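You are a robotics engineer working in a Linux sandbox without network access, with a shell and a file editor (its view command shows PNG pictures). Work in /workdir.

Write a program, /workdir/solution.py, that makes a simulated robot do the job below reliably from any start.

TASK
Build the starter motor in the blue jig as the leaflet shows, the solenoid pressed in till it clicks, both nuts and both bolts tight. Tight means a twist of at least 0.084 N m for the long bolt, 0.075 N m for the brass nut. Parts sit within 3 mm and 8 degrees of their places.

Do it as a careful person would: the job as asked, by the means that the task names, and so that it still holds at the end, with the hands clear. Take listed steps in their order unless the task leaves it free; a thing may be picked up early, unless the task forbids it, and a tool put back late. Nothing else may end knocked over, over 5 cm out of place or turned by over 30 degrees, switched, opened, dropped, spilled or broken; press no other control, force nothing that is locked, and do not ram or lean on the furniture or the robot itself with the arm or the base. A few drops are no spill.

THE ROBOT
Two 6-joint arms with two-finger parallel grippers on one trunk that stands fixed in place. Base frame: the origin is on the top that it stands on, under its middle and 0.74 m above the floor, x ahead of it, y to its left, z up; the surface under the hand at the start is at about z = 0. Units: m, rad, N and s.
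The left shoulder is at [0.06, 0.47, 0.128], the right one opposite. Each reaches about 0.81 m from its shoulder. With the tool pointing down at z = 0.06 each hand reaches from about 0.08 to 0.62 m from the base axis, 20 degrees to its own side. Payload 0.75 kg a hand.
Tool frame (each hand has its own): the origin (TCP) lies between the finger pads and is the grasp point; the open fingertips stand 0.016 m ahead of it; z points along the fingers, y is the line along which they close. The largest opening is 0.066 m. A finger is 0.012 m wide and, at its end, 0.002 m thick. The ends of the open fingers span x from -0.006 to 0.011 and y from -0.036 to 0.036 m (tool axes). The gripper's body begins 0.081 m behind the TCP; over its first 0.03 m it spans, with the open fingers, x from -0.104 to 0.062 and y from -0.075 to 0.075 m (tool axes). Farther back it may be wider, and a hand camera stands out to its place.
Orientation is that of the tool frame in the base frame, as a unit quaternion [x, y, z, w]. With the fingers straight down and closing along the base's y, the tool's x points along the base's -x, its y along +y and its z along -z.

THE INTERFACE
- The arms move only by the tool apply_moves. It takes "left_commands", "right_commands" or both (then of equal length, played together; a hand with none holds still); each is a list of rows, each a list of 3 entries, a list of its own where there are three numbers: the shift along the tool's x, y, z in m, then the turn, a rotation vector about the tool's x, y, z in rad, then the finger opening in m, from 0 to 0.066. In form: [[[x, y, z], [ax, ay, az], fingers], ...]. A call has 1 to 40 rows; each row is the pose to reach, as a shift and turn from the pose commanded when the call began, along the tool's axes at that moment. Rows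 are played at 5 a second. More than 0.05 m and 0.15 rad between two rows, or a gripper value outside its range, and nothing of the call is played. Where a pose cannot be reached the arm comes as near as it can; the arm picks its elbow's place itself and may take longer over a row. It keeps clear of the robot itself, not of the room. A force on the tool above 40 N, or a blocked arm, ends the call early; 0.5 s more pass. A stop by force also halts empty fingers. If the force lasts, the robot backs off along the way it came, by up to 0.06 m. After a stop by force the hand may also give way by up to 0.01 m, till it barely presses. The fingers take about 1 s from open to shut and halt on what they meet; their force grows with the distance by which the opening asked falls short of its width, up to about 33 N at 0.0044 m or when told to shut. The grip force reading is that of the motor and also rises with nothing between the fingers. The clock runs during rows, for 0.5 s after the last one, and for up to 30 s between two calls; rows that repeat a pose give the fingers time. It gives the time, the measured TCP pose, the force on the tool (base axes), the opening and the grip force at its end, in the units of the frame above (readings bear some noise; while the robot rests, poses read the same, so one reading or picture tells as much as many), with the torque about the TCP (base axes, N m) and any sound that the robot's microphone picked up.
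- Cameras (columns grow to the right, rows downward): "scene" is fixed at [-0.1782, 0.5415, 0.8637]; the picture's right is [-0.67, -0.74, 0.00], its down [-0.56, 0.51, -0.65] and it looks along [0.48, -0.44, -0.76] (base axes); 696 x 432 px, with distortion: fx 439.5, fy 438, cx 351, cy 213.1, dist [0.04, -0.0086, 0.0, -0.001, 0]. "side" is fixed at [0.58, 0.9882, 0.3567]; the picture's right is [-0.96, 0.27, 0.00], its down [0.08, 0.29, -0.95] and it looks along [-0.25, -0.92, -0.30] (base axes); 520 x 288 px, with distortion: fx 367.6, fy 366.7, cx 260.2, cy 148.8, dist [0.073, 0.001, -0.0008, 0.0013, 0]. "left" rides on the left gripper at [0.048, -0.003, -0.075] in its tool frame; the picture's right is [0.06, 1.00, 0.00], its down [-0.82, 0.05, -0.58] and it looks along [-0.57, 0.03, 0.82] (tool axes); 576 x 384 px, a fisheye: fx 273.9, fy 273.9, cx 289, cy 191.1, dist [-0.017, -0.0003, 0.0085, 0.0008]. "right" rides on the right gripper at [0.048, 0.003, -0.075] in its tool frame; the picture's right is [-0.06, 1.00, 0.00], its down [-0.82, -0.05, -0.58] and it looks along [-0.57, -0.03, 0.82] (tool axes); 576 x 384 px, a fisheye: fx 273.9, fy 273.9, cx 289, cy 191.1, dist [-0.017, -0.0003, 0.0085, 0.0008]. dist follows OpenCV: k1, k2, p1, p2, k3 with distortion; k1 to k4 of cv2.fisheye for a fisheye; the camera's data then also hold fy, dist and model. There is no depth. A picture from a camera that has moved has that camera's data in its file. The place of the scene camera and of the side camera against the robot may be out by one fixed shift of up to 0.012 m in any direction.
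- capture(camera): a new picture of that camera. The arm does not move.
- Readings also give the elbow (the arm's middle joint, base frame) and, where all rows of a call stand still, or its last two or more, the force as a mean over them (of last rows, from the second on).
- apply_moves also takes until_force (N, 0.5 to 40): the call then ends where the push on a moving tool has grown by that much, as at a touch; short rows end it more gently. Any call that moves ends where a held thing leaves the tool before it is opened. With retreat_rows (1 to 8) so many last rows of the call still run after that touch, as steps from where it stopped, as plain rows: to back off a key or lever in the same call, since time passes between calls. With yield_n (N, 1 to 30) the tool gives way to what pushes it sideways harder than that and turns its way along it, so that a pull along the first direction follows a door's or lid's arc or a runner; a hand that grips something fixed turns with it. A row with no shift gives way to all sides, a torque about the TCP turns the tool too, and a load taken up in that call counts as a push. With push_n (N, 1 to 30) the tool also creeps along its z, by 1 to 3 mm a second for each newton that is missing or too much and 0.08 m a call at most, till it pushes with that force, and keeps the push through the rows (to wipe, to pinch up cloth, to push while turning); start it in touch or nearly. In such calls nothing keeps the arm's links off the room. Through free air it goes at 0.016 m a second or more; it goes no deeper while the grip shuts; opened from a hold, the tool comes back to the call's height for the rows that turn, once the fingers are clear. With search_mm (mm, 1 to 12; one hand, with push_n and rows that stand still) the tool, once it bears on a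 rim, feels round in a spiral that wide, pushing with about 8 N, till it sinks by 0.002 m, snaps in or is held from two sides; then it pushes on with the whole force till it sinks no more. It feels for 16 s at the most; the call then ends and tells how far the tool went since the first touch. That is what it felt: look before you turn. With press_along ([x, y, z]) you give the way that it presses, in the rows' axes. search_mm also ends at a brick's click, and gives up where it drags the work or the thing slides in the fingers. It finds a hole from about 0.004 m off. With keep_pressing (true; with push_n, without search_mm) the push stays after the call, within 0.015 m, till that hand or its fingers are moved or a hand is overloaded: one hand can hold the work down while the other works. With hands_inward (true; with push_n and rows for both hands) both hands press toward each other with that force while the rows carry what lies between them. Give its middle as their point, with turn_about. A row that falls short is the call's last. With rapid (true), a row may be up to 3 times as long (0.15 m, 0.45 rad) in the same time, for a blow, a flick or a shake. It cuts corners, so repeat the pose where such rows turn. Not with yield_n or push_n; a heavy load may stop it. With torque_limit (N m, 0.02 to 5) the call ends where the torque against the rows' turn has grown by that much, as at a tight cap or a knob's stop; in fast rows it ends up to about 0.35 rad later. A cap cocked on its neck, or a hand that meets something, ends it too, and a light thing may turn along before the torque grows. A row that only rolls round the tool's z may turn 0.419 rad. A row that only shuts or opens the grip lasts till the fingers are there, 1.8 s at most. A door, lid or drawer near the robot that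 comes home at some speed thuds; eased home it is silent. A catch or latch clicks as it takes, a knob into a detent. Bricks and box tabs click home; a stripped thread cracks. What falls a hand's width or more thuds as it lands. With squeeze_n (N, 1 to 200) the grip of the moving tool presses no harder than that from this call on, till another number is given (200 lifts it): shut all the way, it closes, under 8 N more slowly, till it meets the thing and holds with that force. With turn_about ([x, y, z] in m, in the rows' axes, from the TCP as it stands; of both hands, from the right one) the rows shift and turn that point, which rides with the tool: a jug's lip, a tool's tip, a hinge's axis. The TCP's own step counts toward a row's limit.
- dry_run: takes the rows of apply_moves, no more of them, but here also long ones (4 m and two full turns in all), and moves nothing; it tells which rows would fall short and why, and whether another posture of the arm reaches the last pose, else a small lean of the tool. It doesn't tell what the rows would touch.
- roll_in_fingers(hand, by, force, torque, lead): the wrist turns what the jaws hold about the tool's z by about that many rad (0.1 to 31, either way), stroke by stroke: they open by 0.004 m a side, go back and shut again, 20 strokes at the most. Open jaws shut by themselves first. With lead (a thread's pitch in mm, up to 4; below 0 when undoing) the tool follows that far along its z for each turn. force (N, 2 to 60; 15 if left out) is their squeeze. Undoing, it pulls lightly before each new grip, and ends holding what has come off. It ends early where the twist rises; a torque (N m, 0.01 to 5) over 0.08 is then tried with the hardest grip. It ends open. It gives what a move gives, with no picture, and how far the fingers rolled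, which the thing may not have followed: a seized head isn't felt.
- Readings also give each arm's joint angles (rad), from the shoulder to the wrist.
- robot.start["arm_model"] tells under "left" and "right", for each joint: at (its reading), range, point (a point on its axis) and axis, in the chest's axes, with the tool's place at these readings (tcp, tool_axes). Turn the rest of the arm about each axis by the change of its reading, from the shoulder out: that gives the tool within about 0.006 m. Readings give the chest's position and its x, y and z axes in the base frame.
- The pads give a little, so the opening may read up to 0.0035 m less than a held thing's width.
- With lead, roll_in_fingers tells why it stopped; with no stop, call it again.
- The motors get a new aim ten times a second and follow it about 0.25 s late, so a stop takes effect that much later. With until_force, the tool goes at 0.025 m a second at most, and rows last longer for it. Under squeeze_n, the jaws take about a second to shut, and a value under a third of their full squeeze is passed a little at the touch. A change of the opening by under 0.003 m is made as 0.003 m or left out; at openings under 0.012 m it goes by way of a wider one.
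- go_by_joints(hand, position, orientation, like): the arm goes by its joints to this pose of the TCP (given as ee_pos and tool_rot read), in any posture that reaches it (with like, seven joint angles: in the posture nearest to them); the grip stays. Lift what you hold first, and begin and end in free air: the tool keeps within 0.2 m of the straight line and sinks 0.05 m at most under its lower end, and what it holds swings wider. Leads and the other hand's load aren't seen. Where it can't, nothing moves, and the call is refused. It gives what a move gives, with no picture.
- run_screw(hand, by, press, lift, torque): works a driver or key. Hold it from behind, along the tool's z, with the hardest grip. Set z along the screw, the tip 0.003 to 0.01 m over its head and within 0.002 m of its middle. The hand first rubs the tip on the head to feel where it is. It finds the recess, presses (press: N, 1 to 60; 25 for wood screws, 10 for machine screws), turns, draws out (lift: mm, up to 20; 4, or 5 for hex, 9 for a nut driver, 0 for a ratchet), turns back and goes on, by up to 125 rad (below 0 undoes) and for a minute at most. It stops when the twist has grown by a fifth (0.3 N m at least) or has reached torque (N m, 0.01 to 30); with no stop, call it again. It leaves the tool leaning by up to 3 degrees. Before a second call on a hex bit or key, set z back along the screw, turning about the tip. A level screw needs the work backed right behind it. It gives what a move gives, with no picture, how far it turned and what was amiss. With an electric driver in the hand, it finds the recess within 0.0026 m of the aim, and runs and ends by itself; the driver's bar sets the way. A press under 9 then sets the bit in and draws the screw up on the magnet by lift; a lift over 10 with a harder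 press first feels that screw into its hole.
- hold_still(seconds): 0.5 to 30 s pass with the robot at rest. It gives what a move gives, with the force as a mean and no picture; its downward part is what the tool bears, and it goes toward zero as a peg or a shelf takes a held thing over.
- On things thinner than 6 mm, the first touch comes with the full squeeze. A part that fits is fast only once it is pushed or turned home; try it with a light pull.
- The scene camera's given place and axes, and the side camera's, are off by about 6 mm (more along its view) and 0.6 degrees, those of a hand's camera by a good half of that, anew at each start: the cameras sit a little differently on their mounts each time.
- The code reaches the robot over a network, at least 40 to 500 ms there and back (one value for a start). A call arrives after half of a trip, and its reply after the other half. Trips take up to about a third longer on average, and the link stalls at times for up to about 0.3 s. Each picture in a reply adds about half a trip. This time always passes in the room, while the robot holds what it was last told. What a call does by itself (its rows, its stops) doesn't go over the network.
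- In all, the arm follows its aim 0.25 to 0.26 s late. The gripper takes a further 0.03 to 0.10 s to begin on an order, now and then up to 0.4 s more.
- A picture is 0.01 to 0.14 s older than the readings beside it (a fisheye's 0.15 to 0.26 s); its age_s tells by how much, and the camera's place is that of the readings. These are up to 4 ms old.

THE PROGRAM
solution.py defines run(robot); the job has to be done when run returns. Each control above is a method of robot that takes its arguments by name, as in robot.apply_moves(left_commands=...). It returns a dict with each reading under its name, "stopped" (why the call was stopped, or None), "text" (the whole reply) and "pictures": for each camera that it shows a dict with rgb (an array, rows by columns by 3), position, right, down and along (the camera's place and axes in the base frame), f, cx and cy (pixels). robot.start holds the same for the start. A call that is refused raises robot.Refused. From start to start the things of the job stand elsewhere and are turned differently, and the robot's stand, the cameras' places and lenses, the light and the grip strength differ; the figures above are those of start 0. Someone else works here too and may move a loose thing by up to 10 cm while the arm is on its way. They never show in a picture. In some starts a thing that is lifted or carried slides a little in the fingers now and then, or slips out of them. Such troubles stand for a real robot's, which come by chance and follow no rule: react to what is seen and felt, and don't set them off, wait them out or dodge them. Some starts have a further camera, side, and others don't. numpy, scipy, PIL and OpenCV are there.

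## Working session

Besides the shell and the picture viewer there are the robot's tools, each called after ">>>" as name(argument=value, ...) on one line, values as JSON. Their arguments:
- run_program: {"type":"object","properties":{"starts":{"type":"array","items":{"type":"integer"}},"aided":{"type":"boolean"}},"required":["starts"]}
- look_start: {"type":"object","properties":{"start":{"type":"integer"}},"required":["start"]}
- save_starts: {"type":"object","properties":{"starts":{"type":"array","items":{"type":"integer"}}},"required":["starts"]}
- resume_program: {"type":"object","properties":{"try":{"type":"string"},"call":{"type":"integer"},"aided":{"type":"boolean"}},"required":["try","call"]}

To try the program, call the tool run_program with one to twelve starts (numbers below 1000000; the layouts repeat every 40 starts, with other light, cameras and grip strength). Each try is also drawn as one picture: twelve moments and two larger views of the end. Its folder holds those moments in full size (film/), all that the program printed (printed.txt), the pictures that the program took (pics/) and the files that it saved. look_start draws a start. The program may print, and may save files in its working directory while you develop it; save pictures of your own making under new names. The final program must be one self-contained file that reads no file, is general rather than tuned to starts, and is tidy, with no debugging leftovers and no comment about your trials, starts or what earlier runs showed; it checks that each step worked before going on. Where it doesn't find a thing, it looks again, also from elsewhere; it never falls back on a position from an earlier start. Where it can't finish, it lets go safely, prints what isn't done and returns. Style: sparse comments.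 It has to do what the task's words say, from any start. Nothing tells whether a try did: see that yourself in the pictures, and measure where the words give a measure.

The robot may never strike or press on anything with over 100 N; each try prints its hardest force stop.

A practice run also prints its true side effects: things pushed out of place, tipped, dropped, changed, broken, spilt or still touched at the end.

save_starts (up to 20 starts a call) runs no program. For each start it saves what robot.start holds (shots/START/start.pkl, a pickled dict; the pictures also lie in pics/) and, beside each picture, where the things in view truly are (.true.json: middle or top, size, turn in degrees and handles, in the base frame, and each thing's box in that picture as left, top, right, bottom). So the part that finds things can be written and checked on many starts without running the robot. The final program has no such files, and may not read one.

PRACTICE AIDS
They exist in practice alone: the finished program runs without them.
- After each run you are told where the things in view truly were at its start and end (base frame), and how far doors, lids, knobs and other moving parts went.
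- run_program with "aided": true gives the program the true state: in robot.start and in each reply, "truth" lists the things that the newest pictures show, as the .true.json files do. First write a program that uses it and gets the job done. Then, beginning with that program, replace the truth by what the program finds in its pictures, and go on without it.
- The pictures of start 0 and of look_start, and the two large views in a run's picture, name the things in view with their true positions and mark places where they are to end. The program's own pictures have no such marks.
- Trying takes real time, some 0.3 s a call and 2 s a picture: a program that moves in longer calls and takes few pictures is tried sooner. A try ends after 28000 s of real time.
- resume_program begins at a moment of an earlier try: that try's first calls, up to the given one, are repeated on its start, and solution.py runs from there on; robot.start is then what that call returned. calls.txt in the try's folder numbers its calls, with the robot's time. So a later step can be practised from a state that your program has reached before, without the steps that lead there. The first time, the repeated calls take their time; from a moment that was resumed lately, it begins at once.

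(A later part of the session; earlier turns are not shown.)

View /workdir/tmp/a.png

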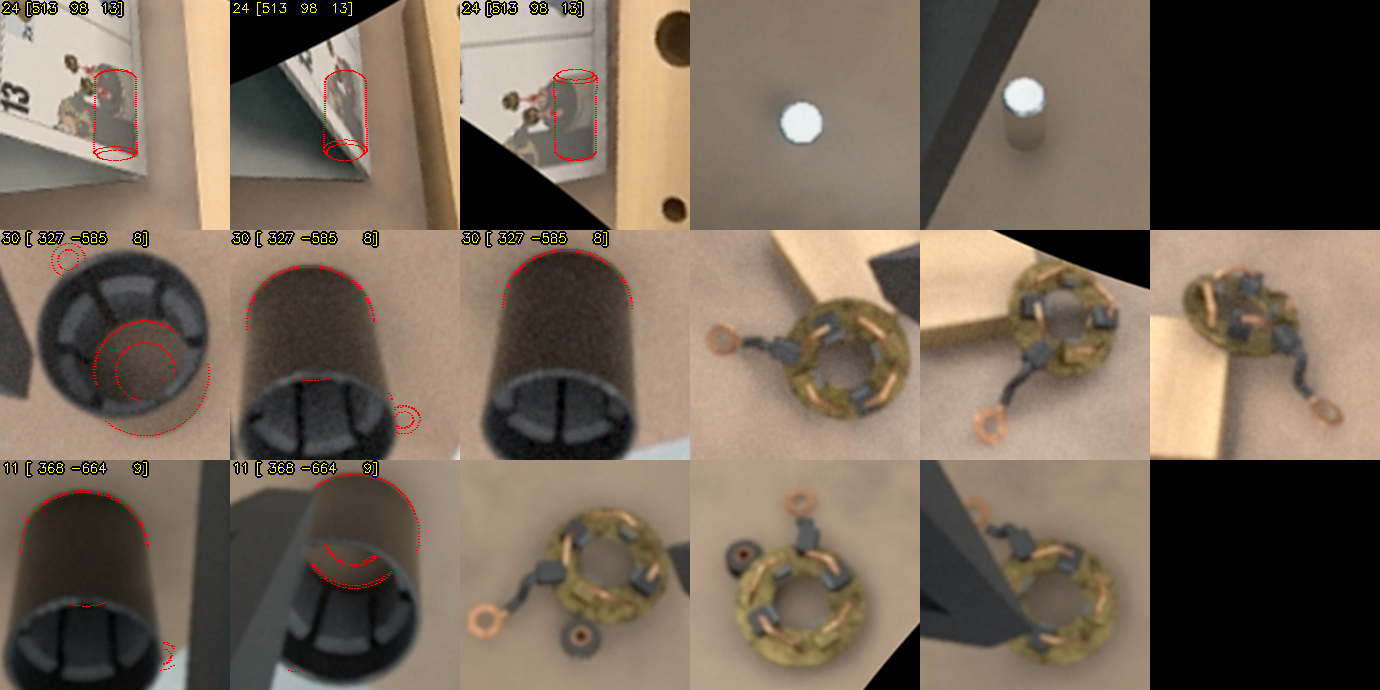

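```bash
cd /workdir; wc -l src/*.py dev/*.py | tail -60; cat src/k_find.py
```

```text
   163 src/c_models.py
   241 src/d_vision.py
   265 src/e_arm.py
   224 src/f_room.py
   147 src/g_look.py
   244 src/h_plan.py
   265 src/i_skills.py
   136 src/j_screws.py
   258 src/k_find.py
    53 src/k_survey.py
    80 src/l_job.py
    21 dev/b1.py
    38 dev/b2.py
    46 dev/b3.py
     3 dev/build.py
    70 dev/bundle.py
    85 dev/calib.py
    35 dev/core0.py
    52 dev/core1.py
    18 dev/e1.py
    34 dev/e2.py
    25 dev/e3.py
    48 dev/e4.py
    89 dev/hook.py
    11 dev/k1.py
    24 dev/k2.py
    21 dev/kin0.py
    15 dev/leaf.py
    21 dev/lib.py
     7 dev/off.py
     3 dev/opt.py
    15 dev/ov.py
    15 dev/p1.py
     7 dev/refit.py
    10 dev/s0.py
    17 dev/show.py
     6 dev/sub.py
    15 dev/t1.py
    16 dev/t10.py
    33 dev/t2.py
    14 dev/t3.py
    32 dev/t4.py
     5 dev/t5.py
    32 dev/t6.py
    20 dev/t7.py
    18 dev/t8.py
    22 dev/t9.py
    24 dev/tpl.py
    55 dev/util.py
    16 dev/v1.py
     6 dev/v2.py
    36 dev/wcam.py
    28 dev/x1.py
    16 dev/x2.py
    18 dev/x3.py
    20 dev/x4.py
    28 dev/x5.py
    18 dev/x6.py
     9 dev/x7.py
  3607 total


# ---------------------------------------------------------------- telling parts from the bench

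TONES = np.array([[0.3, 0.5, 0.2], [1, 0, -1], [-0.5, 1, -0.5]], 'f4')
# Swatches of each stuff: log brightness, red over blue and greenness, all against the bench's.
SWATCHES = {
    DARK: [(-0.5, -0.29, 0), (-0.9, -0.3, 0), (-1.6, -0.25, 0), (-0.65, 0.01, 0), (-1.3, 0.03, 0.01)],
    STEEL: [(0.5, -0.35, 0.01), (0.1, -0.35, 0.01), (-0.5, -0.3, 0.02), (-0.4, 0, -0.01)],
    BRASS: [(0.2, 0.2, 0.14), (0, 0.45, 0.24), (-0.3, 0.73, 0.32)],
    COPPER: [(0.1, 0.35, -0.01), (-0.3, 0.4, -0.02), (-0.7, 0.6, -0.03)],
    CREAM: [(0.35, -0.21, 0.06), (0.05, -0.15, 0.07)],
    BLUE: [(-0.1, -0.7, -0.04), (-0.3, -1.1, -0.03), (-0.8, -1, 0)],
    WOOD: [(0.3, 0.16, 0.06), (0.2, 0.1, 0.08), (-0.45, 0.36, 0.07)],
    GOLD: [(0.6, -0.21, 0.05), (0.3, -0.08, 0.11), (-0.1, -0.04, 0.11), (-0.5, 0.22, 0.1)],
    OLIVE: [(-0.1, 0.35, 0.16), (-0.5, 0.35, 0.15), (-0.8, 0.46, 0.17)],
    WHITE: [(0.5, -0.38, 0), (0.25, -0.42, -0.01)]}
SHADES = np.array([0.08, 0.04, 0.0125], 'f4')
CELL = 0.005


def bell(x, spread):
    return np.exp(-0.5 * ((x / np.float32(spread)) ** 2).sum(-1)) / np.float32(np.prod(spread))


@functools.cache
def likelihoods():
    """For every step of colour, its log likelihood on the bare bench and on each stuff."""
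    tones = ((np.indices((64, 64, 64)).reshape(3, -1).T - 40) * SHADES + (0, 0.32, 0.1)).astype('f4')
    bench = sum(bell(tones - (-0.15 * n, 0.02 * n, 0), np.multiply((0.07, 0.03, 0.01), 1 + 0.2 * n)) * 0.2 ** n for n in range(5))
    stuffs = [np.mean([bell(tones - swatch, (0.24, 0.07, 0.02) + np.abs(swatch) * (0.05, 0.2, 0.2)) for swatch in swatches], 0)
              for swatches in SWATCHES.values()]
    return np.log(np.array([bench, *stuffs], 'f4').T + 12)


class Patchwork:
    """A view at half size: its colours, where its rays meet the bench, and the bench's own colour there."""

    def __init__(self, room, view):
        picture, self.view = view.picture, view
        self.tones = cv2.transform(np.log(cv2.resize(picture.rgb, None, fx=0.5, fy=0.5, interpolation=cv2.INTER_AREA) + np.float32(6)), TONES)
        pixels = np.moveaxis(np.mgrid[0.5:picture.size[1]:2, 0.5:picture.size[0]:2][::-1], 0, -1)
        camera, other = Sight.product(view.camera), room.other(view.arm)
        self.eye, self.rays = camera[:3, 3], (picture.rays(pixels) @ camera[:3, :3].T).astype('f4')
        reach = self.eye[2] / np.maximum(-self.rays[..., 2], 0.2)
        self.ground = self.eye + reach[..., None] * self.rays
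        self.open = picture.shows(pixels) & (self.rays[..., 2] < -0.2)
        for *centre, radius in np.r_[room.posts, room.balls(other, other.q), room.balls(view.arm, view.q)[:len(UPPER_ARM) + 3]]:
            along = self.rays @ (centre - self.eye)
            depth = np.sqrt(np.maximum(along ** 2 - norm(centre - self.eye) ** 2 + radius ** 2, 0))
            self.open &= (depth == 0) | (along < 0) | (along - depth > reach)
        self.open &= ~self.under(room.named('leaflet')[0])
        inner = self.open & (np.abs(self.ground - room.named('jig')[0].middle) < (0.35, 0.55, 1)).all(-1)
        self.usual = np.median(self.tones[inner if inner.any() else self.open], 0)
        self.bench = np.broadcast_to(self.usual, self.tones.shape)
        for spread in ((0.5, 0.12, 0.04), (0.25, 0.08, 0.03), (0.15, 0.06, 0.02), (0.12, 0.05, 0.02)):
            weight = (self.open * bell(self.tones - self.bench, spread) * np.prod(spread))[..., None]
            sums = np.concatenate([weight * (self.tones - self.usual), weight], -1).astype('f4')
            sums = cv2.resize(cv2.GaussianBlur(cv2.resize(sums, None, fx=0.25, fy=0.25, interpolation=cv2.INTER_AREA), (0, 0), 3.5), None, fx=4, fy=4)
            self.bench = self.usual + sums[..., :3] / (sums[..., 3:] + 0.003)

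    def under(self, thing):
        """The pixels that a known thing covers, with a rim."""
        ray, covered = thing.middle - self.eye, np.zeros(self.open.shape, np.uint8)
        k = self.open & (self.rays @ unit(ray) > np.sqrt(max(0, 1 - (thing.shape.radius / norm(ray)) ** 2)))
        back = inv(thing.T)
        covered[k] = thing.shape.hides(apply(back, self.ground[k]), apply(back, self.eye))
        return cv2.dilate(covered, np.ones((5, 5))) > 0

    def evidence(self, things):
        """For each pixel, its weight and the weighted evidence for each stuff, beyond what the known things explain."""
        steps = np.clip((self.tones - self.bench - (0, 0.32, 0.1)) / SHADES + 40.5, 0, 63).astype(int)
        odds = likelihoods()[steps @ (4096, 64, 1)]
        known, covered = odds[..., 0].copy(), np.zeros(self.open.shape, bool)
        for thing in things:
            k = self.under(thing)
            known[k], covered[k] = np.maximum(known[k], odds[k][:, np.unique(thing.shape.skin_stuff)].max(1)), True
        odds = np.clip(odds - known[..., None], np.where(covered, 0, -3)[..., None].astype('f4'), 3)
        odds[..., 0] = 1
        return odds * (self.open * np.where(covered, 0.4, 1).astype('f4'))[..., None]


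class Template:
    """A shape at rest, as points that show from above, each with its stuff."""

    def __init__(self, name, rest, yaws, doubt):
        self.name, self.rest, self.doubt = name, rest, doubt
        self.turns = spin(2, np.arange(yaws) * 2 * np.pi / yaws)
        shape, weights = shape_of(name), 0
        for way in unit([EZ, *(np.r_[polar(0.6, a), 1] for a in range(0, 360, 60))]) @ rest[:3, :3]:
            seen = ~shape.hides(shape.skin + 1.5 * shape.cell * shape.skin_normals, shape.centre + 0.3 * way)
            weights = weights + seen * np.maximum(shape.skin_normals @ way, 0)
        k = np.searchsorted(np.cumsum(weights), (np.arange(100) + 0.5) / 100 * weights.sum())
        self.points, self.stuffs = apply(rest, shape.skin[k] - 0.001 * shape.skin_normals[k]), shape.skin_stuff[k]
        self.size = len(thinned(apply(rest, shape.skin) * (1, 1, 0), 0.004)) ** 0.5


@functools.cache
def templates(name):
    """The ways in which a thing may lie."""
    shape = shape_of(name)
    turns = {'nose': 36, 'brushes': 8, 'rack': 48, 'pad': 24, 'stand': 24}.get(name, 1)
    found = [Template(name, shape.resting(EZ), turns, 0)] * (name != 'bolt')
    if name in PARTS:
        for up in (EX, -EZ, -EX, EY, -EY)[:1 if name == 'bolt' else 5 if PARTS[name].keyed else 2]:
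            rest = shape.resting(up)
            if all(rest[2, :3] @ other.rest[2, :3] < 0.9 for other in found):
                found.append(Template(name, rest, *((turns, 0.5) if lean_of(rest) > 2.9 else (24, 0.15))))
    return found


class Volume:
    """The evidence for each stuff in every cell of the space over the bench."""

    def __init__(self, room, views):
        self.origin, size = np.array([-0.08, -0.75, 0]), (170, 300)
        self.things = [t for t in room.things if not (t.lost or t.covered or t.name == 'leaflet')]
        self.cells = np.zeros((*size, 28, 11), 'f4')
        for view in views:
            patchwork = Patchwork(room, view)
            evidence, back = patchwork.evidence(self.things), inv(Sight.product(view.camera))
            middle = np.clip((np.median(patchwork.ground[patchwork.open], 0) - self.origin)[:2] // CELL, 0, size).astype(int)
            part = tuple(slice(max(m - 65, 0), min(m + 65, n)) for m, n in zip(middle, size))
            ground = apply(back, np.moveaxis(np.mgrid[(*part, slice(1))], 0, -1)[:, :, 0] * CELL + self.origin)
            for level in range(self.cells.shape[2]):
                points = (ground + level * CELL * back[:3, 2]).astype('f4')
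                pixels = (view.picture.pixels(points) / 2 - 0.25).astype('f4')
                weight = np.minimum(0.09 / (points * points).sum(-1, keepdims=True), 1) ** 1.5
                self.cells[(*part, level)] += weight * cv2.remap(evidence, pixels, None, cv2.INTER_LINEAR)
        for row in self.cells:
            row /= row[..., :1] + 0.3
        best = self.cells[..., 1:].max(-1)
        patches, _ = ndimage.label(ndimage.binary_opening(best[..., 0] < -1.5, iterations=2))
        bare = np.isin(patches, np.flatnonzero(np.bincount(patches.ravel()) > 400)[1:])
        bench = cv2.fillConvexPoly(np.zeros(size, np.uint8), cv2.convexHull(np.argwhere(bare)[:, ::-1]), 1)
        sites = np.argwhere(ndimage.binary_erosion(bench, iterations=2) & ndimage.binary_dilation(best.max(-1) > 0.3))
        self.sites = np.c_[sites * CELL + self.origin[:2], np.zeros(len(sites))]
        self.sites = self.sites[(np.linalg.norm(self.sites[:, None] - room.posts[:, :3], axis=-1) > room.posts[:, 3] - 0.01).all(1)]
        for thing in self.things:
            for _ in range(15 * (thing.name in ('jig', 'rack', 'pad'))):
                solid = thing.shape.distance(apply(inv(thing.T), self.sites + 0.002 * EZ), 0.001) < 0
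                self.sites[solid, 2] += 0.004

    def mean(self, template, T):
        """The mean evidence for the template's thing at this pose."""
        cells = (apply(T @ inv(template.rest), template.points) - self.origin) / CELL
        return ndimage.map_coordinates(self.cells, [*cells.T, template.stuffs], order=1, mode='nearest').mean()

    def search(self, template):
        """The mean evidence for the template at each site, and the best turn there."""
        strides, flat = np.array(self.cells.strides[:3]) // self.cells.itemsize, self.cells.ravel()
        starts = np.round((self.sites - self.origin) / CELL).astype(int) @ strides
        offsets = np.round(apply(template.turns, template.points) / CELL).astype(int) @ strides + template.stuffs
        scores = np.array([sum(flat.take(starts + offset, mode='clip') for offset in row) / len(row) for row in offsets])
        return scores.max(0), scores.argmax(0)


def best_views(views, thing, count):
    """The views that show most of a thing."""
    def worth(view):
        points = apply(inv(Sight.product(view.camera)) @ thing.T, thing.shape.skin[:60])
        return view.picture.shows(view.picture.pixels(points)).mean() ** 2 / norm(points.mean(0)) ** 2

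    return [view for view in sorted(views, key=worth, reverse=True)[:count] if worth(view) > 0.5]


def settle(room, views, thing, place=0.004, twirl=0.15):
    """Fits a thing that is roughly placed to the edges in the views; tells how well they agree."""
    guess = Guess(thing.T, (place, place, 0.002), (0.03, 0.03, twirl), thing.shape.middle)
    sights = sights_of(room, best_views(views, thing, 4), [thing], {thing: [guess]})
    nudges = [Guess(s.view.tool.T, 0.001, 0.002) for s in sights]
    for s, nudge in zip(sights, nudges):
        s.camera = [nudge, s.view.arm.mount]
    hunt(sights, guess, 1600)
    fit(sights, [guess, *nudges], (2, 1.5, 1, 0.7))
    thing.T = guess.T
    return agreement(sights)


def clashes(thing, other):
    """Whether two things would have to reach into each other."""
    if norm(thing.middle - other.middle) > thing.shape.radius + other.shape.radius:
        return False
    small, large = sorted((thing, other), key=lambda t: t.shape.radius)
    points = apply(inv(large.T) @ small.T, small.shape.skin[:300])
    if large.name not in PARTS:
        return (large.shape.distance(points, 0.005) < -0.003).mean() > 0.25
    return (large.shape.distance(points, 0.005) < 0.002).mean() > 0.2


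def identify(room, views, missing):
    """Finds as many of the missing things as the views show, the surest first; gives those found."""
    volume, found = Volume(room, views), []
    kinds = [template for name in sorted({t.name for t in missing}) for template in templates(name)]
    means, turns = (np.array(table) for table in zip(*map(volume.search, kinds)))
    worth = np.array([kind.size * (1 - kind.doubt) for kind in kinds])
    hopes, checked = (means + 0.3) * (means > 0) * worth[:, None], []
    for _ in range(400):
        wanted = {t.name: t for t in missing if t not in found}
        hopes[[kind.name not in wanted for kind in kinds]] = 0
        checked = [c for c in checked if c[1].name in wanted and not any(clashes(c[1], t) for t in found[-1:])]
        score, best = max(checked, key=lambda c: c[0], default=(0, None))
        if score > hopes.max(initial=0):
            thing = wanted[best.name]
            thing.T, thing.lost = best.T, False
            found.append(thing)
            log('found', thing.name, score, best.note, thing.middle / MM, lean_of(thing.T) / DEG)
            checked = [c for c in checked if c[1] is not best]
            hopes[:, cKDTree(apply(thing.T, thing.shape.skin)[:, :2]).query(volume.sites[:, :2])[0] < 0.004 * (thing.name in PARTS)] = 0
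            continue
        if not hopes.any():
            break
        k, site = np.unravel_index(hopes.argmax(), hopes.shape)
        kind, place = kinds[k], volume.sites[site]
        thing = Thing(kind.name, pose(place) @ kind.turns[turns[k, site]] @ kind.rest)
        hopes[k, np.linalg.norm(volume.sites - place, axis=1) < 0.5 * thing.shape.radius + 0.008] = 0
        if not any(clashes(thing, t) for t in volume.things + found):
            edges = settle(room, views, thing)
            mean = volume.mean(kind, thing.T)
            thing.note = np.array([edges * 10, mean])
            Dev.tried.append((thing.name, thing.T, edges, mean, kind.size))
            if edges > 0.36 and mean > 0.1:
                checked.append((mean * worth[k] * min(1, (edges - 0.25) / 0.45), thing))
    return found


def adjust(room, views, things):
    """Fits the things and the views' hands together."""
    guesses = {t: [Guess(t.T, (0.004, 0.004, 0.0005), (0.02, 0.02, 0.05), t.shape.middle)] for t in things}
    sights = sights_of(room, views, [*room.named('jig'), *things], guesses)
    fit(sights, [*(chain[0] for chain in guesses.values()), *(view.tool for view in views)], (2.5, 2, 1.5, 1, 0.7))
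    for thing in things:
        thing.T = guesses[thing][0].T
    return sights


def find_bolts(room, views, missing):
    """Looks for the missing bolts in the holes of their stand."""
    for stand, x in itertools.product(room.named('stand'), (-0.022, 0.022)):
        bolt, lost = Thing('bolt', stand.T @ shift(x, 0, 0.004)), [t for t in missing if t.name == 'bolt' and t.lost]
        taken = any(norm(t.middle - bolt.middle) < 0.02 for t in room.named('bolt') if not t.lost)
        if lost and not stand.lost and not taken and (edges := settle(room, views, bolt, 0.002, 0.4)) > 0.36:
            lost[0].T, lost[0].lost = bolt.T, False
            log('bolt', edges, tw(inv(stand.T) @ bolt.T))


TIERS = (['rack', 'pad', 'stand', 'nose'],
         ['barrel', 'solenoid', 'cover', 'brushes', 'ring', 'bearing', 'armature', 'pinion', 'carrier'],
         ['plunger', 'planet', 'nut', 'bolt'])


def recognise(room, views):
    """Looks for all that is lost in these views, the large things first."""
    for tier in TIERS:
        find_bolts(room, views, [t for t in room.things if t.name in tier])
        missing = [t for t in room.things if t.lost and t.name in tier]
        if missing and identify(room, views, missing):
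            adjust(room, views, [t for t in room.things if not (t.lost or t.seated) and t.name not in ('jig', 'leaflet')])
```

```bash
cd /workdir; cat src/k_survey.py src/l_job.py; cat dev/s0.py dev/t8.py dev/t10.py dev/x7.py
```

```text
# ---------------------------------------------------------------- finding the parts

def view_of(room, arm, target, distances=(0.3, 0.34), rises=(55, 65, 77, 89), way=-EZ):
    """Brings the hand's camera to the target, looking along this way if it can; gives a list of one view or none."""
    q, frames = viewpoints(arm, target, distances, rises, 0.15)
    cost = 0.5 * np.abs((q - arm.q) * [1, 1, 1, 1, 1, 0.5]).max(1) - np.minimum(slack(q) / 0.2, 1)
    q = q[np.argsort(cost + 8 * np.linalg.norm(frames[:, :3, 3] - target, axis=1) - 3 * frames[:, :3, 2] @ way)]
    if len(q):
        room.make_way(arm, q[:1])
    if not room.visit(arm, q):
        return []
    arm.forget()
    return [View(arm)]


def look_round(room, arm):
    """Views of the arm's half of the bench."""
    targets = [(0.1, 0.2), (0.18, 0.08), (0.3, 0.12), (0.43, 0.07), (0.46, 0.2), (0.58, 0.27), (0.58, 0.44), (0.45, 0.54),
               (0.42, 0.37), (0.3, 0.54), (0.28, 0.4), (0.27, 0.26), (0.14, 0.31)]
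    views = [view for x, y in targets for view in view_of(room, arm, np.array([x, y * arm.side, 0]))]
    room.park(arm)
    return views


def find_leaflet(room, jig):
    """Fits the leaflet, which stands behind the jig and before the wall."""
    behind = jig.T @ rz(np.pi / 2)
    room.wall = np.r_[behind[:3, 0], behind[:3, 0] @ behind[:3, 3] + 0.405]
    picture = Picture(room.robot.capture(camera='scene')['pictures']['scene'])
    leaflet = Guess(behind @ shift(0.22, -0.02), (0.012, 0.04, 0.002), (0.003, 0.003, 0.03))
    sights = [Sight(picture, [picture.given], shape_of('leaflet'), [leaflet])]
    hunt(sights, leaflet, 10000)
    fit(sights, [leaflet])
    log('leaflet', tw(inv(behind) @ leaflet.T), sights[0].match())
    return Thing('leaflet', leaflet.T)


def wake(room):
    """Calibrates both arms at the jig; gives the views taken for that."""
    views = []
    for arm in room.arms:
        arm.find_aim()
        calibrate_mount(arm, room)
    for arm in room.arms:
        room.park(arm)
    jig = find_jig(room)
    room.things += [jig, find_leaflet(room, jig)]
    for arm in room.arms:
        calibrate_arm(room, arm, jig, views)
        room.park(arm)
    return views


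# ---------------------------------------------------------------- the job

def seats():
    """The leaflet's steps."""
    return [
        Seat('nose', 'jig', (0, 0, 42.9), [19]),
        Seat('pinion', 'nose', (0, 0, -22.8), [97], drop=24),
        Seat('ring', 'nose', (0, 0, 55.6), [17], hides=['pinion']),
        Seat('carrier', 'nose', (0, 0, -1.1), [88, 66], drop=24),
        *[Seat('planet', 'carrier', (*pin, 64.7), [21], drop=9) for pin in PLANET_PINS],
        Seat('bearing', 'nose', (0, 0, 77.6), [9], slop=1.5, hides=['carrier', 'planet']),
        Seat('armature', 'nose', (0, 0, 63.6), [31]),
        Seat('barrel', 'nose', (0, 0, 67.6), [122, 26], hides=['ring', 'bearing']),
        Seat('plunger', 'nose', (*SIDE_BORE, 41.2), [31], drop=12),
        Seat('solenoid', 'nose', (*SIDE_BORE, 62), [31, 11], hides=['plunger']),
        Seat('brushes', 'nose', (0, 0, 157.6), [36, 20]),
        Seat('nut', 'solenoid', (*STUDS[0], 89.8), [14], drop=9),
        Seat('nut', 'solenoid', (*STUDS[1], 87), [16.8], drop=9),
        Seat('cover', 'nose', (0, 0, 157.4), [33, 15], hides=['armature']),
        *[Seat('bolt', 'nose', (*ear, 63.9), [123, 7], slop=2.8, through='cover') for ear in EARS]]


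class Job:
    def __init__(self, room):
        self.room, self.fitter, self.todo = room, Fitter(room), []
        *parts, one, other = seats()
        for seat in parts:
            after = {'solenoid': ['click'], 'nut': ['tighten']}.get(seat.name, [])
            self.todo += [(action, seat) for action in ['place', *after]]
        self.todo += [('place', one), ('place', other), ('snug', other), ('tighten', one), ('tighten', other)]

    def loose(self, name):
        """The part to take next."""
        things = [t for t in self.room.named(name) if not t.seated]
        if all(t.lost for t in things):
            self.search(things[0])
        return next(t for t in things if not t.lost)

    def place(self, seat):
        """Brings a part to its seat, by way of the bench where it has to be taken anew."""
        room, fitter = self.room, self.fitter
        seat.find_in(room)
        for _ in range(12):
            try:
                for arm in room.arms:
                    if arm.held:
                        fitter.set_down(arm, Plan(room, arm.held, seat))
                thing = self.loose(seat.name)
                plan = Plan(room, thing, seat)
                arm, k, way, direct = plan.pick()
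                fitter.take(arm, thing, plan.part.tools[k], plan.part.widths[k], *way)
                arm.forget()
                if direct and (way := plan.way_in(arm)):
                    fitter.insert(arm, seat, *way)
                    if fitter.inspect(thing, seat):
                        seat.thing = thing
                        for other in room.things:
                            other.covered |= other.name in seat.hides
                        return
                else:
                    fitter.set_down(arm, plan)
            except Trouble as trouble:
                log('TROUBLE', trouble)
                dev_trouble(self)
        raise Trouble(f"the {seat.name} couldn't be put in its place")

    def click(self, seat):
        if not any(self.fitter.click_in(seat.thing, seat.on) for _ in range(2)):
            raise Trouble("the solenoid didn't click")
        seat.thing.T = shift(z=seat.at(-0.0012)[2, 3] - seat.thing.T[2, 3]) @ seat.thing.T

    def snug(self, seat):
        """Leaves a bolt just short of home, so that the cover stays level while the other one is tightened."""
        self.tighten(seat, 0.0018)

    def tighten(self, seat, short=None):
        if not any(Screwing(self.fitter, seat).run(short) for _ in range(2)):
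            raise Trouble(f"a {seat.name} didn't run home")
exec(open('/workdir/dev/off.py').read())
Dev.pics=False
STARTS=[0,2,19,34,7,11,23,24,30,5,14,37]
def data(s):
    room,views,tr=restore(glob.glob(f'/workdir/runs/051_start{s}/state_*.pkl')[0],None)
    room.errors=np.zeros(42)
    for a in room.arms: a.base=a.fitted=a.shoulder; a.zero=np.zeros(6); a.tip=np.eye(4)
    room.learn(views[:8])
    for v in views[8:]: v.tool=Guess(v.arm.frames(v.q)[-1],0.003,0.012,(0,0,-0.03)); v.camera=[v.tool,v.arm.mount]
    return room,views,tr
exec(open('/workdir/dev/s0.py').read())
ALL=['rack','pad','stand','nose','pinion','ring','carrier','planet','planet','planet','bearing','armature','barrel','plunger','solenoid','brushes','cover','nut','nut','bolt','bolt']
L=[]
log=lambda *a:L.append(a)
import resource
for s in [int(a) for a in sys.argv[1:]]:
    room,views,tr=data(s); t0=time.time(); L.clear(); Dev.tried=[]
    missing=[Thing(n,np.eye(4)) for n in ALL]
    for t in missing: t.lost=True
    room.things+=missing
    recognise(room,views); room.learn(views); G=twist(room.errors[36:])
    err={}
    for t in missing:
        c=[(norm(apply(G,x['centre'])-t.middle),x['tilt']) for x in tr if NAMES[x['name']]==t.name]
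        if c and not t.lost: err[t]=min(c)
    print(s,round(time.time()-t0),len(Dev.tried),'lost',[t.name for t in missing if t.lost],'wrong',[(t.name,round(e[0]/MM),e[1],round(lean_of(t.T)/DEG)) for t,e in err.items() if e[0]>0.007 or abs(e[1]-lean_of(t.T)/DEG)>6],'med',round(np.median([e[0] for e in err.values()])/MM,1),resource.getrusage(0).ru_maxrss//1000)
    print('   ',*[f'{a[1][:3]} {a[3][0]:.0f}/{a[3][1]:.1f}' if a[0]=='found' else f'bolt {a[1]:.2f}' for a in L if a[0] in ('found','bolt')],flush=True)
    pickle.dump(([(t.name,t.T) for t in room.things if not t.lost],[w.tool.T for w in views],Dev.tried),open(f'/workdir/tmp/res{s}.pkl','wb'))
exec(open('/workdir/dev/s0.py').read())
log=lambda *a:0
ims=[]
for s,n in [(int(a.split(':')[0]),a.split(':')[1]) for a in sys.argv[1:]]:
    room,views,tr=data(s); th,tools,tried=pickle.load(open(f'/workdir/tmp/res{s}.pkl','rb'))
    room.things=[Thing(a,T) for a,T in th]
    for v,T in zip(views,tools): v.tool.T=T
    G=twist(room.errors[36:])
    for t in room.named(n)[:1]:
        for g in sights_of(room,best_views(views,t,3),[t]): ims.append(label(draw(g,230,half=0.06),f'{s} {(t.middle*1000).astype(int)}'))
        c=[apply(G,x['centre']) for x in tr if NAMES[x['name']]==n][0]
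        print(s,[(int(lean_of(T)/DEG),round(e,2),round(float(m),2)) for a,T,e,m,_ in tried if a==n and norm(apply(T,t.shape.middle)-c)<0.03])
        t.T=pose(c-t.shape.middle)
        for g in sights_of(room,best_views(views,t,3),[t]): ims.append(crop(g.picture,g.relative(),g.shape,230,half=0.06))
        ims+=[ims[0]*0]*(-len(ims)%6)
save('a',tile(ims,6))
RESUME=None
def run(robot):
    robot=Proxy(robot); Dev.pics=False
    try:
        room=Room(robot); views=wake(room)
        for arm in room.arms: views+=look_round(room,arm)
        log('views',len(views))
        checkpoint((room,views,list(Dev.all.values())),'survey')
    except Exception: traceback.print_exc(file=sys.stdout)
```

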